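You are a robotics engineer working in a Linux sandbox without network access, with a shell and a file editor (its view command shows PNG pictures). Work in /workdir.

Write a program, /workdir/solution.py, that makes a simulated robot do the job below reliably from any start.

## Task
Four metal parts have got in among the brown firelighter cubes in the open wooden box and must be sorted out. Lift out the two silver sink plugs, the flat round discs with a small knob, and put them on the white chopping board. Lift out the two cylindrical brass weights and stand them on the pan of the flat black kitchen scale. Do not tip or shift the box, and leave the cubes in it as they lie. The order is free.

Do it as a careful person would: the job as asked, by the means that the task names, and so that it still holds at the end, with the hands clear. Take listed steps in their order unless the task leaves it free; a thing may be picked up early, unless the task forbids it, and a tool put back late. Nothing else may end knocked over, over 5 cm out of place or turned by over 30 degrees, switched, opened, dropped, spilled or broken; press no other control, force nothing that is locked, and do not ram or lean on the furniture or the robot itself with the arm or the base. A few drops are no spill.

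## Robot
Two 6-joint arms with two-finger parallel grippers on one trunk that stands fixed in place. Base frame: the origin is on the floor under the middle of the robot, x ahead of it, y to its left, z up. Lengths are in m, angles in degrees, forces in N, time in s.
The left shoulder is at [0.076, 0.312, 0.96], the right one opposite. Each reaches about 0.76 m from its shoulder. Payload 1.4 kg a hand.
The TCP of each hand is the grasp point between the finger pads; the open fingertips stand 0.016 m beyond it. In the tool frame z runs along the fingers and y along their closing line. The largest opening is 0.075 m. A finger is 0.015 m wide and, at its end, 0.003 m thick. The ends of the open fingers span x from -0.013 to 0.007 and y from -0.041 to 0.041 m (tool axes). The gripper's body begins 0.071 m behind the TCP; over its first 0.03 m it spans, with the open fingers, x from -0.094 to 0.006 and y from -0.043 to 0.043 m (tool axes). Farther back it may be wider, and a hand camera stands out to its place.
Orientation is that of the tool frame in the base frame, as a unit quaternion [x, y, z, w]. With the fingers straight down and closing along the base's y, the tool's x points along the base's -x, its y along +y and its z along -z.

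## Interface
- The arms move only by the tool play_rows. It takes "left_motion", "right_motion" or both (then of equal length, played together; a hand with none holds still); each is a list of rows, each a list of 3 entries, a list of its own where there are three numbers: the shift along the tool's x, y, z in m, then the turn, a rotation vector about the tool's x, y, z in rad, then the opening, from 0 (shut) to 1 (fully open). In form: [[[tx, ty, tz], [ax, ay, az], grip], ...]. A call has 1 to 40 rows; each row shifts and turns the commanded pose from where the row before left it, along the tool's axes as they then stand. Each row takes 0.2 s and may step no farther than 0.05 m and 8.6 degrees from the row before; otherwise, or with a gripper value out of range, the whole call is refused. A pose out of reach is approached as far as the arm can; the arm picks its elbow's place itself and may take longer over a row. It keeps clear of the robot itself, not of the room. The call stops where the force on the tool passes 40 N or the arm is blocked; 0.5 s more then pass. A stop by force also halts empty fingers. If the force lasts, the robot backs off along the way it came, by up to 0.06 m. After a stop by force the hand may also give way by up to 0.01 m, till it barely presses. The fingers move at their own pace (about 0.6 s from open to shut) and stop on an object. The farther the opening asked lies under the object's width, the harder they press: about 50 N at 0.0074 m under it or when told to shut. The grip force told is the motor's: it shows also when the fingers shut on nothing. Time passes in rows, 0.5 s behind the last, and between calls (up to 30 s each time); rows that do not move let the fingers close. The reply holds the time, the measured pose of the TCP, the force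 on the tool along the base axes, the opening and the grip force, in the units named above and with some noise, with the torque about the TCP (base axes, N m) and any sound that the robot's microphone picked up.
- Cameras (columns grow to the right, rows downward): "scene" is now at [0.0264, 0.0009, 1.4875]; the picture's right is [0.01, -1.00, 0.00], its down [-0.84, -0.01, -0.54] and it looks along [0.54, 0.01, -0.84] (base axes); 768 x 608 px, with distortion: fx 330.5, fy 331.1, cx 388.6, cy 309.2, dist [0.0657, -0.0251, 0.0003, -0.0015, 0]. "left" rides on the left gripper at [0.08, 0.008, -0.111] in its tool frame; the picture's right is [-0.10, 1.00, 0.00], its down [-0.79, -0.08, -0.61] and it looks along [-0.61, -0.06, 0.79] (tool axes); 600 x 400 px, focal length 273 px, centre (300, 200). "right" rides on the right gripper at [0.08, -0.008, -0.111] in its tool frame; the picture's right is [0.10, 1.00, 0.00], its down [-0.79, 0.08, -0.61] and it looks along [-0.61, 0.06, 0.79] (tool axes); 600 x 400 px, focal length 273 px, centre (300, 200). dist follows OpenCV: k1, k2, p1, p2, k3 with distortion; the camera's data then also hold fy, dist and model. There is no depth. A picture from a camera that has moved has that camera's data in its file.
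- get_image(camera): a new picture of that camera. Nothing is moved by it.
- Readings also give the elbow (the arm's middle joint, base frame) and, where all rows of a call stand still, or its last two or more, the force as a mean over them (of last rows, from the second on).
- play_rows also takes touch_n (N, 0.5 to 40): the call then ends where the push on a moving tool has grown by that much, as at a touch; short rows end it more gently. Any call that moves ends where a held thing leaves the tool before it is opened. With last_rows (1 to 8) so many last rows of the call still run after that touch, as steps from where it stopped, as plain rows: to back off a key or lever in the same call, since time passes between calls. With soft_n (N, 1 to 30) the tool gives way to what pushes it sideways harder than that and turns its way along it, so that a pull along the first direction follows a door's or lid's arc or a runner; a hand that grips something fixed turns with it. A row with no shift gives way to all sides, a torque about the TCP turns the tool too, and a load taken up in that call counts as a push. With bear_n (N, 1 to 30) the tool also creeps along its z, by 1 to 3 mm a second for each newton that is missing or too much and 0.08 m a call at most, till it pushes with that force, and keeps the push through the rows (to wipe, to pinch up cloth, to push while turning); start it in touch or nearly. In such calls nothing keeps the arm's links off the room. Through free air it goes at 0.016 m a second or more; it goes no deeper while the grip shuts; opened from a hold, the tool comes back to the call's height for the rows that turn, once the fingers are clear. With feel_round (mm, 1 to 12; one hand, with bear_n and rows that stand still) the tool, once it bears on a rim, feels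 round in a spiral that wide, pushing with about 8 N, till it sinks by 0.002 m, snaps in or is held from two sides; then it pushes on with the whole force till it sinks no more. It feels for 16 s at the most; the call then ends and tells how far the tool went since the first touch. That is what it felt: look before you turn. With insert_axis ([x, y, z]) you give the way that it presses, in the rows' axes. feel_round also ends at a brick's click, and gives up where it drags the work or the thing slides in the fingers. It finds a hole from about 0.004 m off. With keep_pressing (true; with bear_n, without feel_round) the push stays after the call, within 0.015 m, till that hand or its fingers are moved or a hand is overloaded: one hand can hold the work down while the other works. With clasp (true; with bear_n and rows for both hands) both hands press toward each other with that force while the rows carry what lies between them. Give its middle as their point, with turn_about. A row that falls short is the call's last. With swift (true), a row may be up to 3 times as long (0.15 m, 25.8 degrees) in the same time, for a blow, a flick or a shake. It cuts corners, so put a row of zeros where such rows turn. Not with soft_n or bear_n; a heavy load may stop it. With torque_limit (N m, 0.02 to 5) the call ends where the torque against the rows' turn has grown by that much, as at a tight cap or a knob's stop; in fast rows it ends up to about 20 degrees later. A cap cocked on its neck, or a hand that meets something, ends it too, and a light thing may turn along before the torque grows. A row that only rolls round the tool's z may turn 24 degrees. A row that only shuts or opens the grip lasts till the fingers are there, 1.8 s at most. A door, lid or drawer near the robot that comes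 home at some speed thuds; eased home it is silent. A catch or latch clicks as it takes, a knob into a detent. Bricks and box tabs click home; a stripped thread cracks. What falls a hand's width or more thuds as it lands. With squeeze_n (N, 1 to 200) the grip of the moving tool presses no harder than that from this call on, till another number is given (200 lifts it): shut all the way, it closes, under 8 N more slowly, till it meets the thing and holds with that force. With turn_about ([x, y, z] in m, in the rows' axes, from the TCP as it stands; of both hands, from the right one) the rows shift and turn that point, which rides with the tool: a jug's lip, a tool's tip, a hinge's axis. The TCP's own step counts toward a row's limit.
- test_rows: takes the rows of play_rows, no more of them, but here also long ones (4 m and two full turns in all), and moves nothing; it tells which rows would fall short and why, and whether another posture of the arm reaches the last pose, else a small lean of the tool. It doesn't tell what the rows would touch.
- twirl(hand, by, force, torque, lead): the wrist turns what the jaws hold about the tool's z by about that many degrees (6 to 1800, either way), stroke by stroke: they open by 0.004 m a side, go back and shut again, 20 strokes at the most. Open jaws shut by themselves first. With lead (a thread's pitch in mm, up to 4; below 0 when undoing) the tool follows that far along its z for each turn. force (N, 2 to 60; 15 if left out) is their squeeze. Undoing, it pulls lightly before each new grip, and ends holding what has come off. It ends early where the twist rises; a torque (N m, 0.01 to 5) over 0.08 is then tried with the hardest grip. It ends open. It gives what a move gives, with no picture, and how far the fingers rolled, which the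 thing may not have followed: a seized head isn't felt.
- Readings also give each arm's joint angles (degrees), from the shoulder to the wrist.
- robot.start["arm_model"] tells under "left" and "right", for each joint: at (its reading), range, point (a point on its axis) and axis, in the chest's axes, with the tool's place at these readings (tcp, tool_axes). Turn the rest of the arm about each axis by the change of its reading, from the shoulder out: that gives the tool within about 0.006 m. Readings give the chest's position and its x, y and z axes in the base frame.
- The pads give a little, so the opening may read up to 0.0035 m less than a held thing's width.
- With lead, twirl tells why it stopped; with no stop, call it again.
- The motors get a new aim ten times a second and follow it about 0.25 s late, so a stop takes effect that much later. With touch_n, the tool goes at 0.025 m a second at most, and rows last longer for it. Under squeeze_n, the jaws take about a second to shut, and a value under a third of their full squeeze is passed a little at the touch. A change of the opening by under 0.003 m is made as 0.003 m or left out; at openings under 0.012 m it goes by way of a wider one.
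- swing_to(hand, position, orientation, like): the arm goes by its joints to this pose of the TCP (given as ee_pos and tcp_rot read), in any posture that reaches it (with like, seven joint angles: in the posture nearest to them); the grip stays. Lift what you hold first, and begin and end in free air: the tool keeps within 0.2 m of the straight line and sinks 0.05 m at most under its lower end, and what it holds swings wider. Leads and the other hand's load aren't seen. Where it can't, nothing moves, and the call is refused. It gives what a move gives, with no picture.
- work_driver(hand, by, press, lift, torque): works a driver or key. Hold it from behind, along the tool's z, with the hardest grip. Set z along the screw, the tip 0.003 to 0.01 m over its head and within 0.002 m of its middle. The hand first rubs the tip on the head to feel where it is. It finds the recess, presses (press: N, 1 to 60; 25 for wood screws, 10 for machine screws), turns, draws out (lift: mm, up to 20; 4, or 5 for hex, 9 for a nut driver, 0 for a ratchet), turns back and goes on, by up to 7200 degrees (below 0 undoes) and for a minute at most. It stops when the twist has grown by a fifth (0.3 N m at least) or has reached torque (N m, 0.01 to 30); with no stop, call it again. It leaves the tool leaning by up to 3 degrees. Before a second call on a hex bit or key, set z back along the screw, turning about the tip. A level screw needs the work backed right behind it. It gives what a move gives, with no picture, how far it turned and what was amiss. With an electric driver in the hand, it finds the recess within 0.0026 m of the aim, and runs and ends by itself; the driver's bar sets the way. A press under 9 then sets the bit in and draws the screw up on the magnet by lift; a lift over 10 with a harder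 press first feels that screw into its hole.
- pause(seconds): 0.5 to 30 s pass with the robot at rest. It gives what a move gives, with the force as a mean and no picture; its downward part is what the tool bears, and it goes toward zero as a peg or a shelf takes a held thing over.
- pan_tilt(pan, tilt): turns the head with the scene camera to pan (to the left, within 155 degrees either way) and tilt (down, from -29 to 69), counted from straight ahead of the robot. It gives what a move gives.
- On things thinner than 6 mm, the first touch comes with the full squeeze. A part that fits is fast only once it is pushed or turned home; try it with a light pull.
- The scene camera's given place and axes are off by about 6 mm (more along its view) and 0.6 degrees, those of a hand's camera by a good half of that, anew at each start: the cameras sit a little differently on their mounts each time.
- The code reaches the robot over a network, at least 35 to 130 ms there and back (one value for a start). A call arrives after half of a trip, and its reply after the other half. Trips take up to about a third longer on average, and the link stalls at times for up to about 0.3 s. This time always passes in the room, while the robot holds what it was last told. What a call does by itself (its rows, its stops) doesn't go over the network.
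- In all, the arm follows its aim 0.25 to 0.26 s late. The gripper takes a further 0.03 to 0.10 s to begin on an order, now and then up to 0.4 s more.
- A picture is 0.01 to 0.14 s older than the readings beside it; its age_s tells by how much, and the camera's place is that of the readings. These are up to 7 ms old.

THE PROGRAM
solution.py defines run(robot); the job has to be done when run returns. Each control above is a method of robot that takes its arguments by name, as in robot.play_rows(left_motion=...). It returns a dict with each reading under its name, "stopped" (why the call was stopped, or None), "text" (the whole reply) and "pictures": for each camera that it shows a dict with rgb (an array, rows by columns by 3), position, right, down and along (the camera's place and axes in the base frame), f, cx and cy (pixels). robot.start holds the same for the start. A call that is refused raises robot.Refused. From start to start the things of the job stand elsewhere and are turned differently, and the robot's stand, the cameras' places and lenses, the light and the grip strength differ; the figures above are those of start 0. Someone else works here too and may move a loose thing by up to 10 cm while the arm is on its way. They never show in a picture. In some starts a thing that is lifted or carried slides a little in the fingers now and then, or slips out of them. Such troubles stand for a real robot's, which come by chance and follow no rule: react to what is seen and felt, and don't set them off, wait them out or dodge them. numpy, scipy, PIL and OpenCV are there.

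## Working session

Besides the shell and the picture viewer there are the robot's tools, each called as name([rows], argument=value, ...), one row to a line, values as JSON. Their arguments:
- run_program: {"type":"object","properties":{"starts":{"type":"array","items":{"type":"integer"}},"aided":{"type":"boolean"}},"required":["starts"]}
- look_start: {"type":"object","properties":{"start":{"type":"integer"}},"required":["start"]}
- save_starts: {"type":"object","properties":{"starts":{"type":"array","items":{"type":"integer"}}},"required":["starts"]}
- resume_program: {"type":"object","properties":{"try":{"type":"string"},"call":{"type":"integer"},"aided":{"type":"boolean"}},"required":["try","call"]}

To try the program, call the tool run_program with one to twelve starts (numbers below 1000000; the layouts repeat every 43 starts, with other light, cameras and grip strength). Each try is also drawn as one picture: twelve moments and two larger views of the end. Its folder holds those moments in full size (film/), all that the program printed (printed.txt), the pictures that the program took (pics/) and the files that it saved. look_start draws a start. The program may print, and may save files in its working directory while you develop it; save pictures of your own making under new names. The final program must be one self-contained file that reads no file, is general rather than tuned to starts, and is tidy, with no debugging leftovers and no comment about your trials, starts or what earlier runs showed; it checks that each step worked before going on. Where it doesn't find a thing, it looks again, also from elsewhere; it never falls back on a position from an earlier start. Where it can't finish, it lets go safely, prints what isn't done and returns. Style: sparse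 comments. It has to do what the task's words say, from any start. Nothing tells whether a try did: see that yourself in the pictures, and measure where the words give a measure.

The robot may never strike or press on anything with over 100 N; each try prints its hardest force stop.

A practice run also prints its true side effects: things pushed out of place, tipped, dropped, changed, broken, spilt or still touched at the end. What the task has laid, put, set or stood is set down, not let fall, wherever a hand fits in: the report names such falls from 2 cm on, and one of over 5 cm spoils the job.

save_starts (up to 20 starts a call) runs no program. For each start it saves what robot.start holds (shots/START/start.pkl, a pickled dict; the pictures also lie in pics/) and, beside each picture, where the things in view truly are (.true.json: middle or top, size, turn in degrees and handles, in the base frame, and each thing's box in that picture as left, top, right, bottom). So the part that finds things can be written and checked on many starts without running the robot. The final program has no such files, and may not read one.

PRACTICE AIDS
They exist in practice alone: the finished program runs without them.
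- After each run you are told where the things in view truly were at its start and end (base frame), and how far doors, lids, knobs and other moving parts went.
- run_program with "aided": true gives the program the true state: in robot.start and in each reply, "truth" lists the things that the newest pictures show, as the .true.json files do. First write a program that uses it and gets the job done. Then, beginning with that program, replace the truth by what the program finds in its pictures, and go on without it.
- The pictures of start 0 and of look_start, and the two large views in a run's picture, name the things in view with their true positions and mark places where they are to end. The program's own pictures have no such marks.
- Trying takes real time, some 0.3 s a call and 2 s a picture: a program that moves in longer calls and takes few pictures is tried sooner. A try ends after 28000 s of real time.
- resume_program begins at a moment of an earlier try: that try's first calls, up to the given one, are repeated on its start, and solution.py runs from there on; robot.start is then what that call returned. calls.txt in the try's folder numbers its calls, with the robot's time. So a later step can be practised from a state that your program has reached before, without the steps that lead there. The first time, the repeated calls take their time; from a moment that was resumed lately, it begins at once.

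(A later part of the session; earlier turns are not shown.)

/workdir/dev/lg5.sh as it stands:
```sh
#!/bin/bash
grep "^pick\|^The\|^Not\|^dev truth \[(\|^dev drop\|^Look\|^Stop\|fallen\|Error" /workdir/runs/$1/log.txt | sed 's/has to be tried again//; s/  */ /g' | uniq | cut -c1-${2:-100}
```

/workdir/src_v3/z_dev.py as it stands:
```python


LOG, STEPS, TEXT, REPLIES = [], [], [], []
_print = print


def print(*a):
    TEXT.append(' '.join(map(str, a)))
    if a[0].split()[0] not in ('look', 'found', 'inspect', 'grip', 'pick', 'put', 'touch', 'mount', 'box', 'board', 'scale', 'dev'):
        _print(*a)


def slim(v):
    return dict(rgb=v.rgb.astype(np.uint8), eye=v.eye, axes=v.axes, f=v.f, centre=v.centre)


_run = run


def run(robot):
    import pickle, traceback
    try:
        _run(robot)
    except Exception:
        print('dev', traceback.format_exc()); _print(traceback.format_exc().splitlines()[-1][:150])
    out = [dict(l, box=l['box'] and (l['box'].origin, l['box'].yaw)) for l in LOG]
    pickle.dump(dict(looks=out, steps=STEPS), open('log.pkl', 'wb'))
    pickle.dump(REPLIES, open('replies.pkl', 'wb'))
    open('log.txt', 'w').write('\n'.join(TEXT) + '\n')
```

run_program(starts=[8,13,11,40], aided=true)

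```text
start 8: the program ran to its end; ended at 1427 s after 843 calls; force stops 0; side effects: weight100 tipped; weight100 was dropped, not set down; picture: runs/052_start8/film.png
truly, at the start (base frame, m): plug middle [0.47, 0.248, 0.93], turned 90.0 degrees; chopping board top [0.708, -0.216, 0.919], turned -74.0 degrees; plug middle [0.51, 0.052, 0.93], turned 90.0 degrees; two hundred gram weight middle [0.49, 0.12, 0.94], turned 90.0 degrees; kitchen scale pan top [0.68, 0.132, 0.928], turned 180.0 degrees; hundred gram weight middle [0.49, 0.18, 0.935], turned 90.0 degrees; firelighter cube middle [0.445, 0.12, 0.926], turned 90.0 degrees; kindling box middle [0.49, 0.15, 0.945], turned -180.0 degrees; firelighter cube middle [0.535, 0.25, 0.926], turned 90.0 degrees; firelighter cube middle [0.535, 0.18, 0.926], turned 90.0 degrees; kitchen scale tare button middle [0.625, 0.236, 0.929], slid to -0.0 (shut 0.0, open 0.002); kitchen scale middle [0.68, 0.15, 0.919], turned 180.0 degrees
truly, at the end (base frame, m): plug middle [0.694, -0.156, 0.932], turned 49.0 degrees; chopping board top [0.708, -0.216, 0.919], turned -74.0 degrees; plug middle [0.588, -0.183, 0.932], turned 86.0 degrees; two hundred gram weight middle [0.635, 0.098, 0.951], turned -155.0 degrees; kitchen scale pan top [0.68, 0.132, 0.928], turned 180.0 degrees; firelighter cube middle [0.535, 0.25, 0.926], turned 90.0 degrees; kindling box middle [0.49, 0.15, 0.945], turned 180.0 degrees; firelighter cube middle [0.445, 0.12, 0.926], turned 90.0 degrees; firelighter cube middle [0.535, 0.18, 0.926], turned 90.0 degrees; kitchen scale tare button middle [0.625, 0.236, 0.929], slid to -0.0 (shut 0.0, open 0.002)
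truly, parts that move: kitchen scale tare button slides from 0 (shut) to 2 (open) mm: -0 at the start, -0 to -0 on the way, -0 at the end; island chest top drawer slides from 0 (shut) to 440 (open) mm: 0 at the start, 0 to 0 on the way, 0 at the end

start 13: the program ran to its end; ended at 1057 s after 619 calls; force stops 0; side effects: weight100 tipped; weight100 was dropped, not set down; sink drain2 plug was dropped, not set down; plug was let fall 10 cm into its place; picture: runs/052_start13/film.png
truly, at the start (base frame, m): plug middle [0.47, 0.294, 0.93], turned 90.0 degrees; chopping board top [0.61, -0.178, 0.919], turned 110.0 degrees; plug middle [0.51, 0.098, 0.93], turned 90.0 degrees; two hundred gram weight middle [0.49, 0.166, 0.94], turned 90.0 degrees; kitchen scale pan top [0.68, 0.178, 0.928], turned 180.0 degrees; hundred gram weight middle [0.49, 0.226, 0.935], turned 90.0 degrees; chopping board middle [0.61, -0.178, 0.914], turned 107.0 degrees; firelighter cube middle [0.535, 0.296, 0.926], turned 90.0 degrees; kindling box middle [0.49, 0.196, 0.945], turned -180.0 degrees; island chest top drawer middle [0.61, -0.116, 0.785], slid to 0.0 (shut 0.0, open 0.44); firelighter cube middle [0.535, 0.226, 0.926], turned 90.0 degrees; island chest second drawer middle [0.61, -0.116, 0.655], slid to 0.0 (shut 0.0, open 0.44); kitchen scale tare button middle [0.625, 0.282, 0.929], slid to -0.0 (shut 0.0, open 0.002)
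truly, at the end (base frame, m): plug middle [0.597, -0.123, 0.932], turned 17.0 degrees; chopping board top [0.61, -0.178, 0.919], turned 110.0 degrees; plug middle [0.494, -0.155, 0.932], turned 59.0 degrees; two hundred gram weight middle [0.654, 0.207, 0.951], turned 93.0 degrees; kitchen scale pan top [0.68, 0.178, 0.928], turned 180.0 degrees; hundred gram weight middle [0.705, 0.194, 0.94], turned 81.0 degrees; firelighter cube middle [0.535, 0.296, 0.926], turned 90.0 degrees; kindling box middle [0.491, 0.196, 0.945], turned -180.0 degrees; firelighter cube middle [0.445, 0.166, 0.926], turned 90.0 degrees; firelighter cube middle [0.535, 0.226, 0.926], turned 90.0 degrees; kitchen scale tare button middle [0.625, 0.282, 0.929], slid to -0.0 (shut 0.0, open 0.002)
truly, parts that move: island chest top drawer slides from 0 (shut) to 440 (open) mm: 0 at the start, 0 to 0 on the way, 0 at the end; island chest second drawer slides from 0 (shut) to 440 (open) mm: 0 at the start, 0 to 0 on the way, 0 at the end; kitchen scale tare button slides from 0 (shut) to 2 (open) mm: -0 at the start, -0 to -0 on the way, -0 at the end

start 11: the program ran to its end; ended at 1371 s after 807 calls; force stops 0; side effects: sink drain1 plug was dropped, not set down; plug was let fall 8 cm into its place; picture: runs/052_start11/film.png
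truly, at the start (base frame, m): plug middle [0.456, 0.078, 0.93], turned 90.0 degrees; chopping board top [0.661, -0.335, 0.919], turned 90.0 degrees; plug middle [0.496, -0.118, 0.93], turned 90.0 degrees; two hundred gram weight middle [0.476, -0.05, 0.94], turned 90.0 degrees; kitchen scale pan top [0.666, -0.038, 0.928], turned -180.0 degrees; hundred gram weight middle [0.476, 0.01, 0.935], turned 90.0 degrees; firelighter cube middle [0.431, -0.05, 0.926], turned 90.0 degrees; firelighter cube middle [0.521, 0.08, 0.926], turned 90.0 degrees; kindling box middle [0.476, -0.02, 0.945], turned -180.0 degrees; chopping board middle [0.661, -0.335, 0.914], turned 87.0 degrees; firelighter cube middle [0.521, 0.01, 0.926], turned 90.0 degrees; kitchen scale tare button middle [0.611, 0.066, 0.929], slid to -0.0 (shut 0.0, open 0.002)
truly, at the end (base frame, m): plug middle [0.563, -0.327, 0.932], turned 70.0 degrees; chopping board top [0.661, -0.335, 0.919], turned 90.0 degrees; plug middle [0.665, -0.331, 0.932], turned 72.0 degrees; two hundred gram weight middle [0.66, 0.01, 0.951], turned 172.0 degrees; kitchen scale pan top [0.666, -0.038, 0.928], turned -180.0 degrees; hundred gram weight middle [0.693, -0.065, 0.946], turned 136.0 degrees; chopping board middle [0.661, -0.335, 0.914], turned 87.0 degrees; firelighter cube middle [0.431, -0.05, 0.926], turned 90.0 degrees
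truly, parts that move: kitchen scale tare button slides from 0 (shut) to 2 (open) mm: -0 at the start, -0 to -0 on the way, -0 at the end; island chest top drawer slides from 0 (shut) to 440 (open) mm: 0 at the start, 0 to 0 on the way, 0 at the end; island chest second drawer slides from 0 (shut) to 440 (open) mm: 0 at the start, 0 to 0 on the way, 0 at the end

start 40: the program ran to its end; ended at 1104 s after 651 calls; force stops 0; side effects: none; picture: runs/052_start40/film.png
truly, at the start (base frame, m): plug middle [0.412, 0.178, 0.93], turned 90.0 degrees; chopping board top [0.603, -0.261, 0.919], turned 88.0 degrees; plug middle [0.452, -0.018, 0.93], turned 90.0 degrees; two hundred gram weight middle [0.432, 0.05, 0.94], turned 90.0 degrees; kitchen scale pan top [0.622, 0.062, 0.928], turned 180.0 degrees; hundred gram weight middle [0.432, 0.11, 0.935], turned 90.0 degrees; firelighter cube middle [0.477, 0.18, 0.926], turned 90.0 degrees; kindling box middle [0.432, 0.08, 0.945], turned -180.0 degrees; firelighter cube middle [0.477, 0.11, 0.926], turned 90.0 degrees; firelighter cube middle [0.387, 0.05, 0.926], turned 90.0 degrees; kitchen scale tare button middle [0.567, 0.166, 0.929], slid to -0.0 (shut 0.0, open 0.002); chopping board middle [0.603, -0.261, 0.914], turned 85.0 degrees; kitchen scale middle [0.622, 0.08, 0.919], turned 180.0 degrees; island chest top drawer middle [0.66, -0.166, 0.785], slid to 0.0 (shut 0.0, open 0.44); island chest second drawer middle [0.66, -0.166, 0.655], slid to 0.0 (shut 0.0, open 0.44)
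truly, at the end (base frame, m): plug middle [0.553, -0.195, 0.932], turned -44.0 degrees; chopping board top [0.603, -0.261, 0.919], turned 88.0 degrees; plug middle [0.492, -0.305, 0.932], turned -7.0 degrees; two hundred gram weight middle [0.666, 0.043, 0.951], turned 48.0 degrees; kitchen scale pan top [0.622, 0.062, 0.928], turned -180.0 degrees; hundred gram weight middle [0.595, 0.091, 0.946], turned 88.0 degrees; firelighter cube middle [0.477, 0.18, 0.926], turned 90.0 degrees; chopping board middle [0.603, -0.261, 0.914], turned 85.0 degrees; kindling box middle [0.432, 0.08, 0.945], turned 180.0 degrees; kitchen scale tare button middle [0.567, 0.166, 0.929], slid to -0.0 (shut 0.0, open 0.002); firelighter cube middle [0.486, 0.099, 0.926], turned 94.0 degrees; firelighter cube middle [0.387, 0.05, 0.926], turned 90.0 degrees
truly, parts that move: kitchen scale tare button slides from 0 (shut) to 2 (open) mm: -0 at the start, -0 to -0 on the way, -0 at the end; island chest top drawer slides from 0 (shut) to 440 (open) mm: 0 at the start, 0 to 0 on the way, 0 at the end; island chest second drawer slides from 0 (shut) to 440 (open) mm: 0 at the start, 0 to 0 on the way, 0 at the end
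```

```bash
cd /workdir; cp -r src src_v4; for s in 13 11; do echo "== $s"; bash dev/lg5.sh 052_start$s 110; done
```

```text
== 13
found fallen 0.17 [ 19.8 -98.6 916.2] [-0.02 0.05 1. ]
pick small weight left (0.0145, 0) 38 11 [ 0.5 -0.5 0. ]
dev drop at [0.627 0.203 1.041]
The small weight : TEST DROP.
dev truth [('hund', [0.705, 0.194, 0.94], 90)]
found fallen 0.23 [1.956e+02 1.000e-01 9.398e+02] [ 0.99 -0.17 0.03]
pick large weight left (0.016, 0) 38 11 [0. 0.5 0. ]
dev drop at [0.531 0.169 1.053]
The large weight : TEST DROP.
dev truth [('hund', [0.705, 0.194, 0.94], 90)]
pick plug left (0.018, 0) 42 11 [ 0.5 -0.5 0. ]
dev drop at [ 0.482 -0.149 1.055]
The plug : TEST DROP.
dev truth [('hund', [0.705, 0.194, 0.94], 90)]
pick plug right (0.018, 0) 18 11 [ 2.5 -0.5 0. ]
dev truth [('hund', [0.705, 0.194, 0.94], 90)]
pick large weight left (0.025, 0) 36 11 [ 1. -0. 0.]
dev truth [('two ', [0.645, 0.199, 1.027], 10), ('hund', [0.705, 0.194, 0.94], 90)]
dev truth [('hund', [0.705, 0.194, 0.94], 90)]
pick plug left (0.018, 0) 20 11 [-1. -2. 0.]
dev drop at [0.461 0.289 1.032]
The plug : TEST DROP.
dev truth [('hund', [0.705, 0.194, 0.94], 90)]
found fallen 0.16 [-22.1 101.8 917.7] [-0.02 -0.05 1. ]
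pick plug left (0.018, 0) 20 11 [ 0. -1. 0.]
dev truth [('plug', [0.441, 0.003, 1.028], 5), ('hund', [0.705, 0.194, 0.94], 90)]
dev truth [('hund', [0.705, 0.194, 0.94], 90)]
pick plug right (0.018, 0) 32 11 [-2. -2. 0.]
dev truth [('plug', [0.593, -0.122, 1.042], 9), ('hund', [0.705, 0.194, 0.94], 90)]
dev truth [('hund', [0.705, 0.194, 0.94], 90)]
found fallen 0.15 [180.7 -2.1 943.7] [ 0.98 -0.19 0.03]
The small weight : it is no longer where it was.
dev truth [('hund', [0.705, 0.194, 0.94], 90)]
found fallen 0.16 [195.1 1.2 939.9] [ 0.99 -0.16 0.01]
found fallen 0.16 [199.9 2.8 939.8] [ 0.97 -0.25 -0. ]
The small weight : there is no room for the hand.
dev truth [('hund', [0.705, 0.194, 0.94], 90)]
found fallen 0.15 [199.9 -1.3 939.8] [ 0.98 -0.19 0. ]
dev truth [('hund', [0.705, 0.194, 0.94], 90)]
found fallen 0.15 [197.4 1.4 939.9] [ 0.98 -0.17 0. ]
found fallen 0.11 [ 30.4 27.3 928.7] [1. 0.01 0.07]
dev truth [('hund', [0.705, 0.194, 0.94], 90)]
found fallen 0.12 [191.7 6.9 942.5] [ 0.97 -0.26 -0. ]
found fallen 0.1 [ 45.2 14.2 928.8] [ 0.02 1. -0. ]
dev truth [('hund', [0.705, 0.194, 0.94], 90)]
found fallen 0.14 [1.947e+02 7.000e-01 9.398e+02] [ 1. -0.09 0.04]
found fallen 0.11 [ 30.2 31.3 929.5] [ 1. -0.08 0.03]
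Not done: a small weight is not on the scale.
== 11
pick plug right (0.018, 0) 22 11 [-1.5 -0.5 0. ]
dev drop at [ 0.512 -0.164 1.042]
The plug : TEST DROP.
pick plug right (0.018, 0) 28 11 [-0.5 5.5 0. ]
dev drop at [ 0.556 -0.327 1.037]
The plug : TEST DROP.
pick large weight right (0.016, 0) 42 11 [-0.5 -1.5 0. ]
dev drop at [ 0.533 -0.036 1.056]
The large weight : TEST DROP.
dev truth [('two ', [0.482, -0.003, 0.932], 90), ('hund', [0.445, 0.058, 0.929], 90)]
found fallen 0.24 [-9.500e+00 1.000e-01 9.326e+02] [0.65 0.76 0. ]
found fallen 0.17 [ 86.3 -305.2 916.6] [-0.01 0.01 1. ]
pick plug right (0.018, 0) 24 11 [0. 2. 0.]
dev truth [('plug', [0.563, -0.325, 1.034], 4), ('two ', [0.482, -0.003, 0.932], 90), ('hund', [0.445, 0.058, 
dev truth [('two ', [0.482, -0.003, 0.932], 90), ('hund', [0.445, 0.058, 0.929], 90)]
pick plug right (0.018, 0) 38 5 [ 0.5 -1. 0. ]
dev truth [('plug', [0.666, -0.331, 1.041], 10), ('two ', [0.482, -0.003, 0.932], 90), ('hund', [0.445, 0.058,
dev truth [('two ', [0.482, -0.003, 0.932], 90), ('hund', [0.445, 0.058, 0.929], 90)]
The small weight : it is no longer where it was.
dev truth [('two ', [0.482, -0.003, 0.932], 90), ('hund', [0.445, 0.058, 0.929], 90)]
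found fallen 0.19 [-13.9 67.6 930.4] [-0.88 0.46 -0.07]
found fallen 0.27 [ -7.9 -2.6 932.9] [ 0.61 0.79 -0.02]
pick large weight left (0.044, 0) 97 11 [ 0.9 -2.1 -0.1]
dev truth [('two ', [0.636, 0.021, 1.047], 29), ('hund', [0.445, 0.058, 0.929], 90)]
dev truth [('hund', [0.445, 0.058, 0.929], 90)]
found fallen 0.2 [-14.5 69.7 929.1] [-0.89 0.46 -0. ]
pick small weight right (0.0145, 0) -87 11 [-0.6 2.1 0. ]
dev drop at [ 0.56 -0.262 1.037]
The small weight : TEST DROP.
dev truth [('hund', [0.51, -0.416, 0.931], 90)]
found fallen 0.24 [ 38.4 -411.4 933. ] [-0.35 0.94 -0.03]
found fallen 0.26 [ 40.3 -411.2 930.8] [-0.34 0.94 0. ]
The small weight : there is no room for the hand.
dev truth [('hund', [0.51, -0.416, 0.931], 90)]
found fallen 0.28 [ 42.7 -411.3 930.9] [-0.36 0.93 -0. ]
found fallen 0.27 [ 40. -410.7 931. ] [-0.37 0.93 0.01]
pick small weight right (0.037, 0) 77 12 [-2.9 0.5 0.4]
The small weight : it is not in the fingers.
dev truth [('hund', [0.529, -0.413, 0.931], 90)]
found fallen 0.29 [ 55.7 -409.3 930.9] [-0.15 0.99 -0. ]
found fallen 0.27 [ 55.9 -408.3 930.8] [-0.23 0.97 0.01]
pick small weight right (0.037, 0) 72 12 [-1.2 0.7 0.2]
The small weight : it is not in the fingers.
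dev truth [('hund', [0.533, -0.414, 0.931], 90)]
found fallen 0.26 [ 56.8 -408.9 930.7] [-0.07 1. 0.06]
found fallen 0.26 [ 53.8 -409.8 930.8] [0.1 0.99 0. ]
pick small weight right (0.037, 0) 65 11 [ 0.1 -1. -1. ]
The small weight : it is not in the fingers.
dev truth [('hund', [0.539, -0.424, 0.931], 90)]
found fallen 0.25 [ 47.2 -413.9 930.8] [0.76 0.65 0.01]
found fallen 0.27 [ 48.8 -415.3 930.8] [0.74 0.67 0.01]
pick small weight right (0.037, 0) 80 11 [ 1.3 -1.1 0. ]
The small weight : it is not in the fingers.
dev truth [('hund', [0.533, -0.426, 0.931], 90)]
found fallen 0.31 [ 44.9 -390.4 931.6] [ 0.65 -0.76 -0.04]
found fallen 0.31 [ 46.4 -390. 931.8] [ 0.64 -0.77 -0.04]
pick small weight right (0.018, -90) 90 11 [1.3 0.3 0. ]
dev truth [('hund', [0.622, -0.263, 1.026], 95)]
dev truth [('hund', [0.635, -0.259, 0.931], 90)]
found fallen 0.27 [ 155.2 -220.4 932.7] [ 0.19 -0.98 -0.06]
found fallen 0.29 [ 156.6 -220. 930.8] [ 0.06 -1. 0.01]
pick small weight right (0.0145, 0) 66 11 [-0.9 0.1 -0.5]
dev truth [('hund', [0.674, -0.083, 1.033], 9)]
```

```bash
cd /workdir; for s in 8 40; do echo "== $s"; bash dev/lg5.sh 052_start$s 120 | grep -v "^dev truth.*1\.0[0-9]*\]" | awk '!(/^dev truth/ && seen[$0]++)'; done; echo; grep "^grip\|^pick\|^touch\|^put" runs/052_start11/log.txt | tail -22
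```

```text
== 8
pick small weight left (0.0145, 0) 40 11 [-0.5 -1. 0. ]
dev drop at [0.608 0.159 1.053]
The small weight : TEST DROP.
dev truth [('hund', [0.669, 0.142, 0.94], 90)]
found fallen 0.23 [161.3 -1.7 940.1] [ 0.95 -0.32 0.05]
pick plug right (0.018, 0) 42 11 [0. 0.5 0. ]
dev drop at [ 0.577 -0.102 1.038]
The plug : TEST DROP.
dev truth [('plug', [0.581, -0.085, 0.928], 8), ('hund', [0.669, 0.142, 0.94], 90)]
pick plug right (0.018, 0) 32 12 [2. 0.5 0. ]
pick large weight left (0.016, 0) 40 11 [-2. -0.5 0. ]
dev drop at [0.486 0.117 1.003]
The large weight : TEST DROP.
dev truth [('two ', [0.527, 0.096, 0.932], 90), ('hund', [0.669, 0.142, 0.94], 90)]
found fallen 0.29 [ 17.5 -40. 932.5] [ 0.8 -0.6 0.01]
pick plug left (0.018, 0) 26 11 [0. 0.5 0. ]
dev drop at [0.465 0.245 1.031]
The plug : TEST DROP.
pick plug left (0.018, 0) 26 11 [ 0. -0. 0.]
pick plug right (0.018, 0) 46 11 [-1.5 -0.5 0. ]
found fallen 0.26 [ 17.6 -39.3 932.3] [ 0.8 -0.6 0.04]
pick large weight left (0.016, 0) 114 11 [0.1 0.7 0.3]
dev truth [('two ', [0.486, -0.065, 0.925], 90), ('hund', [0.669, 0.142, 0.94], 90)]
found fallen 0.27 [ -5.9 -191.7 925.3] [ 0.05 -1. 0.02]
found fallen 0.22 [ -2.2 -192.2 925.4] [-0.02 -1. 0.03]
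pick large weight right (0.044, 0) 88 11 [ 2.2 -0.6 0.3]
found fallen 0.22 [161.1 -3. 940.3] [ 0.97 -0.26 0. ]
pick small weight left (0.0145, 0) 136 10 [ 0.2 -0.1 -0.8]
The small weight : the left arm stopped: stopped in row 1 (left hand): the held thing left the tool; the commanded pose 
dev truth [('hund', [0.578, 0.134, 0.922], 90)]
found fallen 0.09 [163.7 -31.3 941.9] [ 0.53 -0.84 -0.07]
found fallen 0.08 [148.9 -11.4 945. ] [ 0.54 -0.84 0.01]
found fallen 0.11 [ 29.4 27.2 929.9] [ 0.99 0.12 -0.03]
found fallen 0.07 [160.6 -25.2 940.1] [ 0.64 -0.77 0. ]
found fallen 0.06 [147.3 -12.4 941. ] [ 0.58 -0.81 -0.05]
found fallen 0.11 [ 45.7 86.2 928.6] [-0.1 0.99 0.13]
found fallen 0.08 [164.2 -33.1 941.5] [ 0.5 -0.87 -0.03]
found fallen 0.08 [161.7 -21. 940. ] [ 0.26 -0.97 -0. ]
found fallen 0.11 [ 28.7 28.4 929.8] [ 1. -0.04 0.02]
found fallen 0.06 [144.6 -13. 942.7] [ 0.67 -0.75 -0.01]
found fallen 0.07 [158.2 4.8 939.8] [-0.7 -0.71 0.02]
found fallen 0.1 [ 44.8 12. 928.9] [ 0.1 1. -0. ]
found fallen 0.12 [152.8 -12.5 943.3] [ 0.48 -0.88 -0.06]
found fallen 0.09 [161. -28.8 940.2] [ 0.52 -0.86 -0.01]
found fallen 0.11 [ 29.5 30.2 930.1] [ 0.99 -0.11 -0. ]
found fallen 0.07 [153.2 -13.9 943.5] [ 0.48 -0.86 -0.18]
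The small weight : it is no longer where it was.
found fallen 0.1 [156.2 -11.6 941.1] [ 0.27 -0.96 -0.06]
found fallen 0.08 [156.4 -8.5 940.1] [ 0.23 -0.97 -0.01]
The small weight : it is no longer where it was.
found fallen 0.07 [144.6 -10.5 946.3] [ 0.58 -0.74 -0.33]
found fallen 0.09 [ 30. 27.2 929.8] [ 1. 0.04 -0. ]
Not done: a small weight is not on the scale.
== 40
pick plug right (0.018, 0) 16 11 [-1. -1. 0.]
dev drop at [ 0.485 -0.103 1.04 ]
The plug : TEST DROP.
dev truth [('plug', [0.479, -0.159, 0.936], 139)]
found fallen 0.28 [ 44. -247.8 946.8] [ 0.06 0.68 -0.73]
pick small weight left (0.0145, 0) 34 11 [-0.5 -1. 0. ]
dev drop at [0.432 0.11 1.017]
The small weight : TEST DROP.
pick large weight left (0.016, 0) 34 11 [ 0.5 -2. 0. ]
dev drop at [0.557 0.072 1.041]
The large weight : TEST DROP.
dev truth [('plug', [0.479, -0.159, 0.936], 139), ('two ', [0.582, 0.028, 0.943], 90)]
found fallen 0.26 [130.8 -38.9 943.3] [ 0.83 -0.56 0. ]
pick small weight left (0.0145, 0) 34 11 [ 0.5 -0. 0. ]
pick plug right (0.018, 0) 44 11 [ 0. -1. 0.]
dev drop at [0.444 0.115 1.043]
The plug : TEST DROP.
dev truth [('plug', [0.461, 0.098, 0.944], 27), ('plug', [0.479, -0.159, 0.936], 139), ('two ', [0.582, 0.028, 0.943], 9
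found fallen 0.29 [ 35.4 18.4 930.5] [-0.41 -0.01 0.91]
found fallen 0.25 [ 35.9 18.6 931.4] [-0.41 -0.06 0.91]
pick plug right (0.018, 0) 26 11 [ 0.5 -0.3 0.9]
found fallen 0.1 [ 47.4 -246.1 946.3] [-0.1 0.68 -0.73]
pick plug left (0.004, 90) 90 11 [ 1.3 1.7 -0.4]
dev truth [('two ', [0.582, 0.028, 0.943], 90)]
found fallen 0.21 [130.9 -37. 945.1] [ 0.78 -0.62 0. ]
pick large weight right (0.044, 0) 78 11 [-0.8 0.6 1.8]
The large weight : it is not in the fingers.
dev truth [('two ', [0.592, 0.055, 0.943], 90)]
found fallen 0.26 [136.9 -19.8 943.3] [ 0.96 -0.27 0.02]
found fallen 0.19 [136.4 -17.9 944.4] [ 0.96 -0.3 -0. ]
pick large weight right (0.0225, -90) 90 11 [-0.6 1.4 0.6]
dev truth [('two ', [0.626, -0.188, 0.934], 90)]
found fallen 0.3 [ 193.5 -242.6 934.4] [-0.08 -1. 0. ]
found fallen 0.25 [ 196. -244.7 934.5] [-0.14 -0.99 -0.01]
pick large weight right (0.025, 0) 82 11 [ 1. -1.9 -0.2]

grip [ 0.8 -0.2 -0.8] 0.0196 [ 1.4 -0.1 -1.6]
put left 68 11 [0.646 0.009 0.928 0.    0.    1.   ]
touch [ 3.5 -1.9  0.3] 11.7
pick small weight right (0.0145, 0) -87 11 [-0.6  2.1  0. ]
grip [-0.7 -0.1 -1. ] 0.0232 [-0.3  0.3 -0.8]
put right -82 11 [ 0.572 -0.273  0.931 -0.5    0.866  0.   ]
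pick small weight right (0.037, 0) 77 12 [-2.9  0.5  0.4]
grip [ 0.1 -0.4 -0.2] 0.0 [ 0.2 -0.7  0. ]
pick small weight right (0.037, 0) 72 12 [-1.2  0.7  0.2]
grip [ 0.1  0.1 -0.1] 0.0 [0.2 0.2 0.4]
pick small weight right (0.037, 0) 65 11 [ 0.1 -1.  -1. ]
grip [ 0.1  0.6 -0.2] 0.0 [2.5 0.6 1.3]
pick small weight right (0.037, 0) 80 11 [ 1.3 -1.1  0. ]
grip [-0.6  0.  -0.1] 0.0 [ 1.  -0.4 -0. ]
pick small weight right (0.018, -90) 90 11 [1.3 0.3 0. ]
grip [-0.5  0.2  1.1] 0.0352 [-0.5  0.1  1.2]
put right 87 10 [ 0.623 -0.239  0.931  0.    -1.     0.   ]
touch [1.7 0.2 0.9] 10.5
pick small weight right (0.0145, 0) 66 11 [-0.9  0.1 -0.5]
grip [ 0.5 -0.2  0.6] 0.0232 [ 0.8 -0.1  0.5]
put right 56 10 [ 0.678 -0.064  0.928  0.     0.     1.   ]
touch [ 3.2  0.3 -0.1] 7.5
```

```bash
cd /workdir; ls; ls src; wc -l src/*; cat src/mk.sh
```

```text
dev
pics
runs
shots
solution.py
src
src_v1
src_v2
src_v3
src_v4
start0
v
a_base.py
b_see.py
c_parts.py
d_arm.py
e_plan.py
f_job.py
mk.sh
z_dev.py
  207 src/a_base.py
  259 src/b_see.py
  183 src/c_parts.py
  264 src/d_arm.py
  280 src/e_plan.py
  259 src/f_job.py
    5 src/mk.sh
   29 src/z_dev.py
 1486 total
#!/bin/bash
cd /workdir/src
if [ "$1" = final ]; then cat [a-f]_*.py | grep -v '# DEV$' > ../solution.py
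else cat [a-f]_*.py z_dev.py > ../solution.py; fi
cd ..; python -c "import solution"
```

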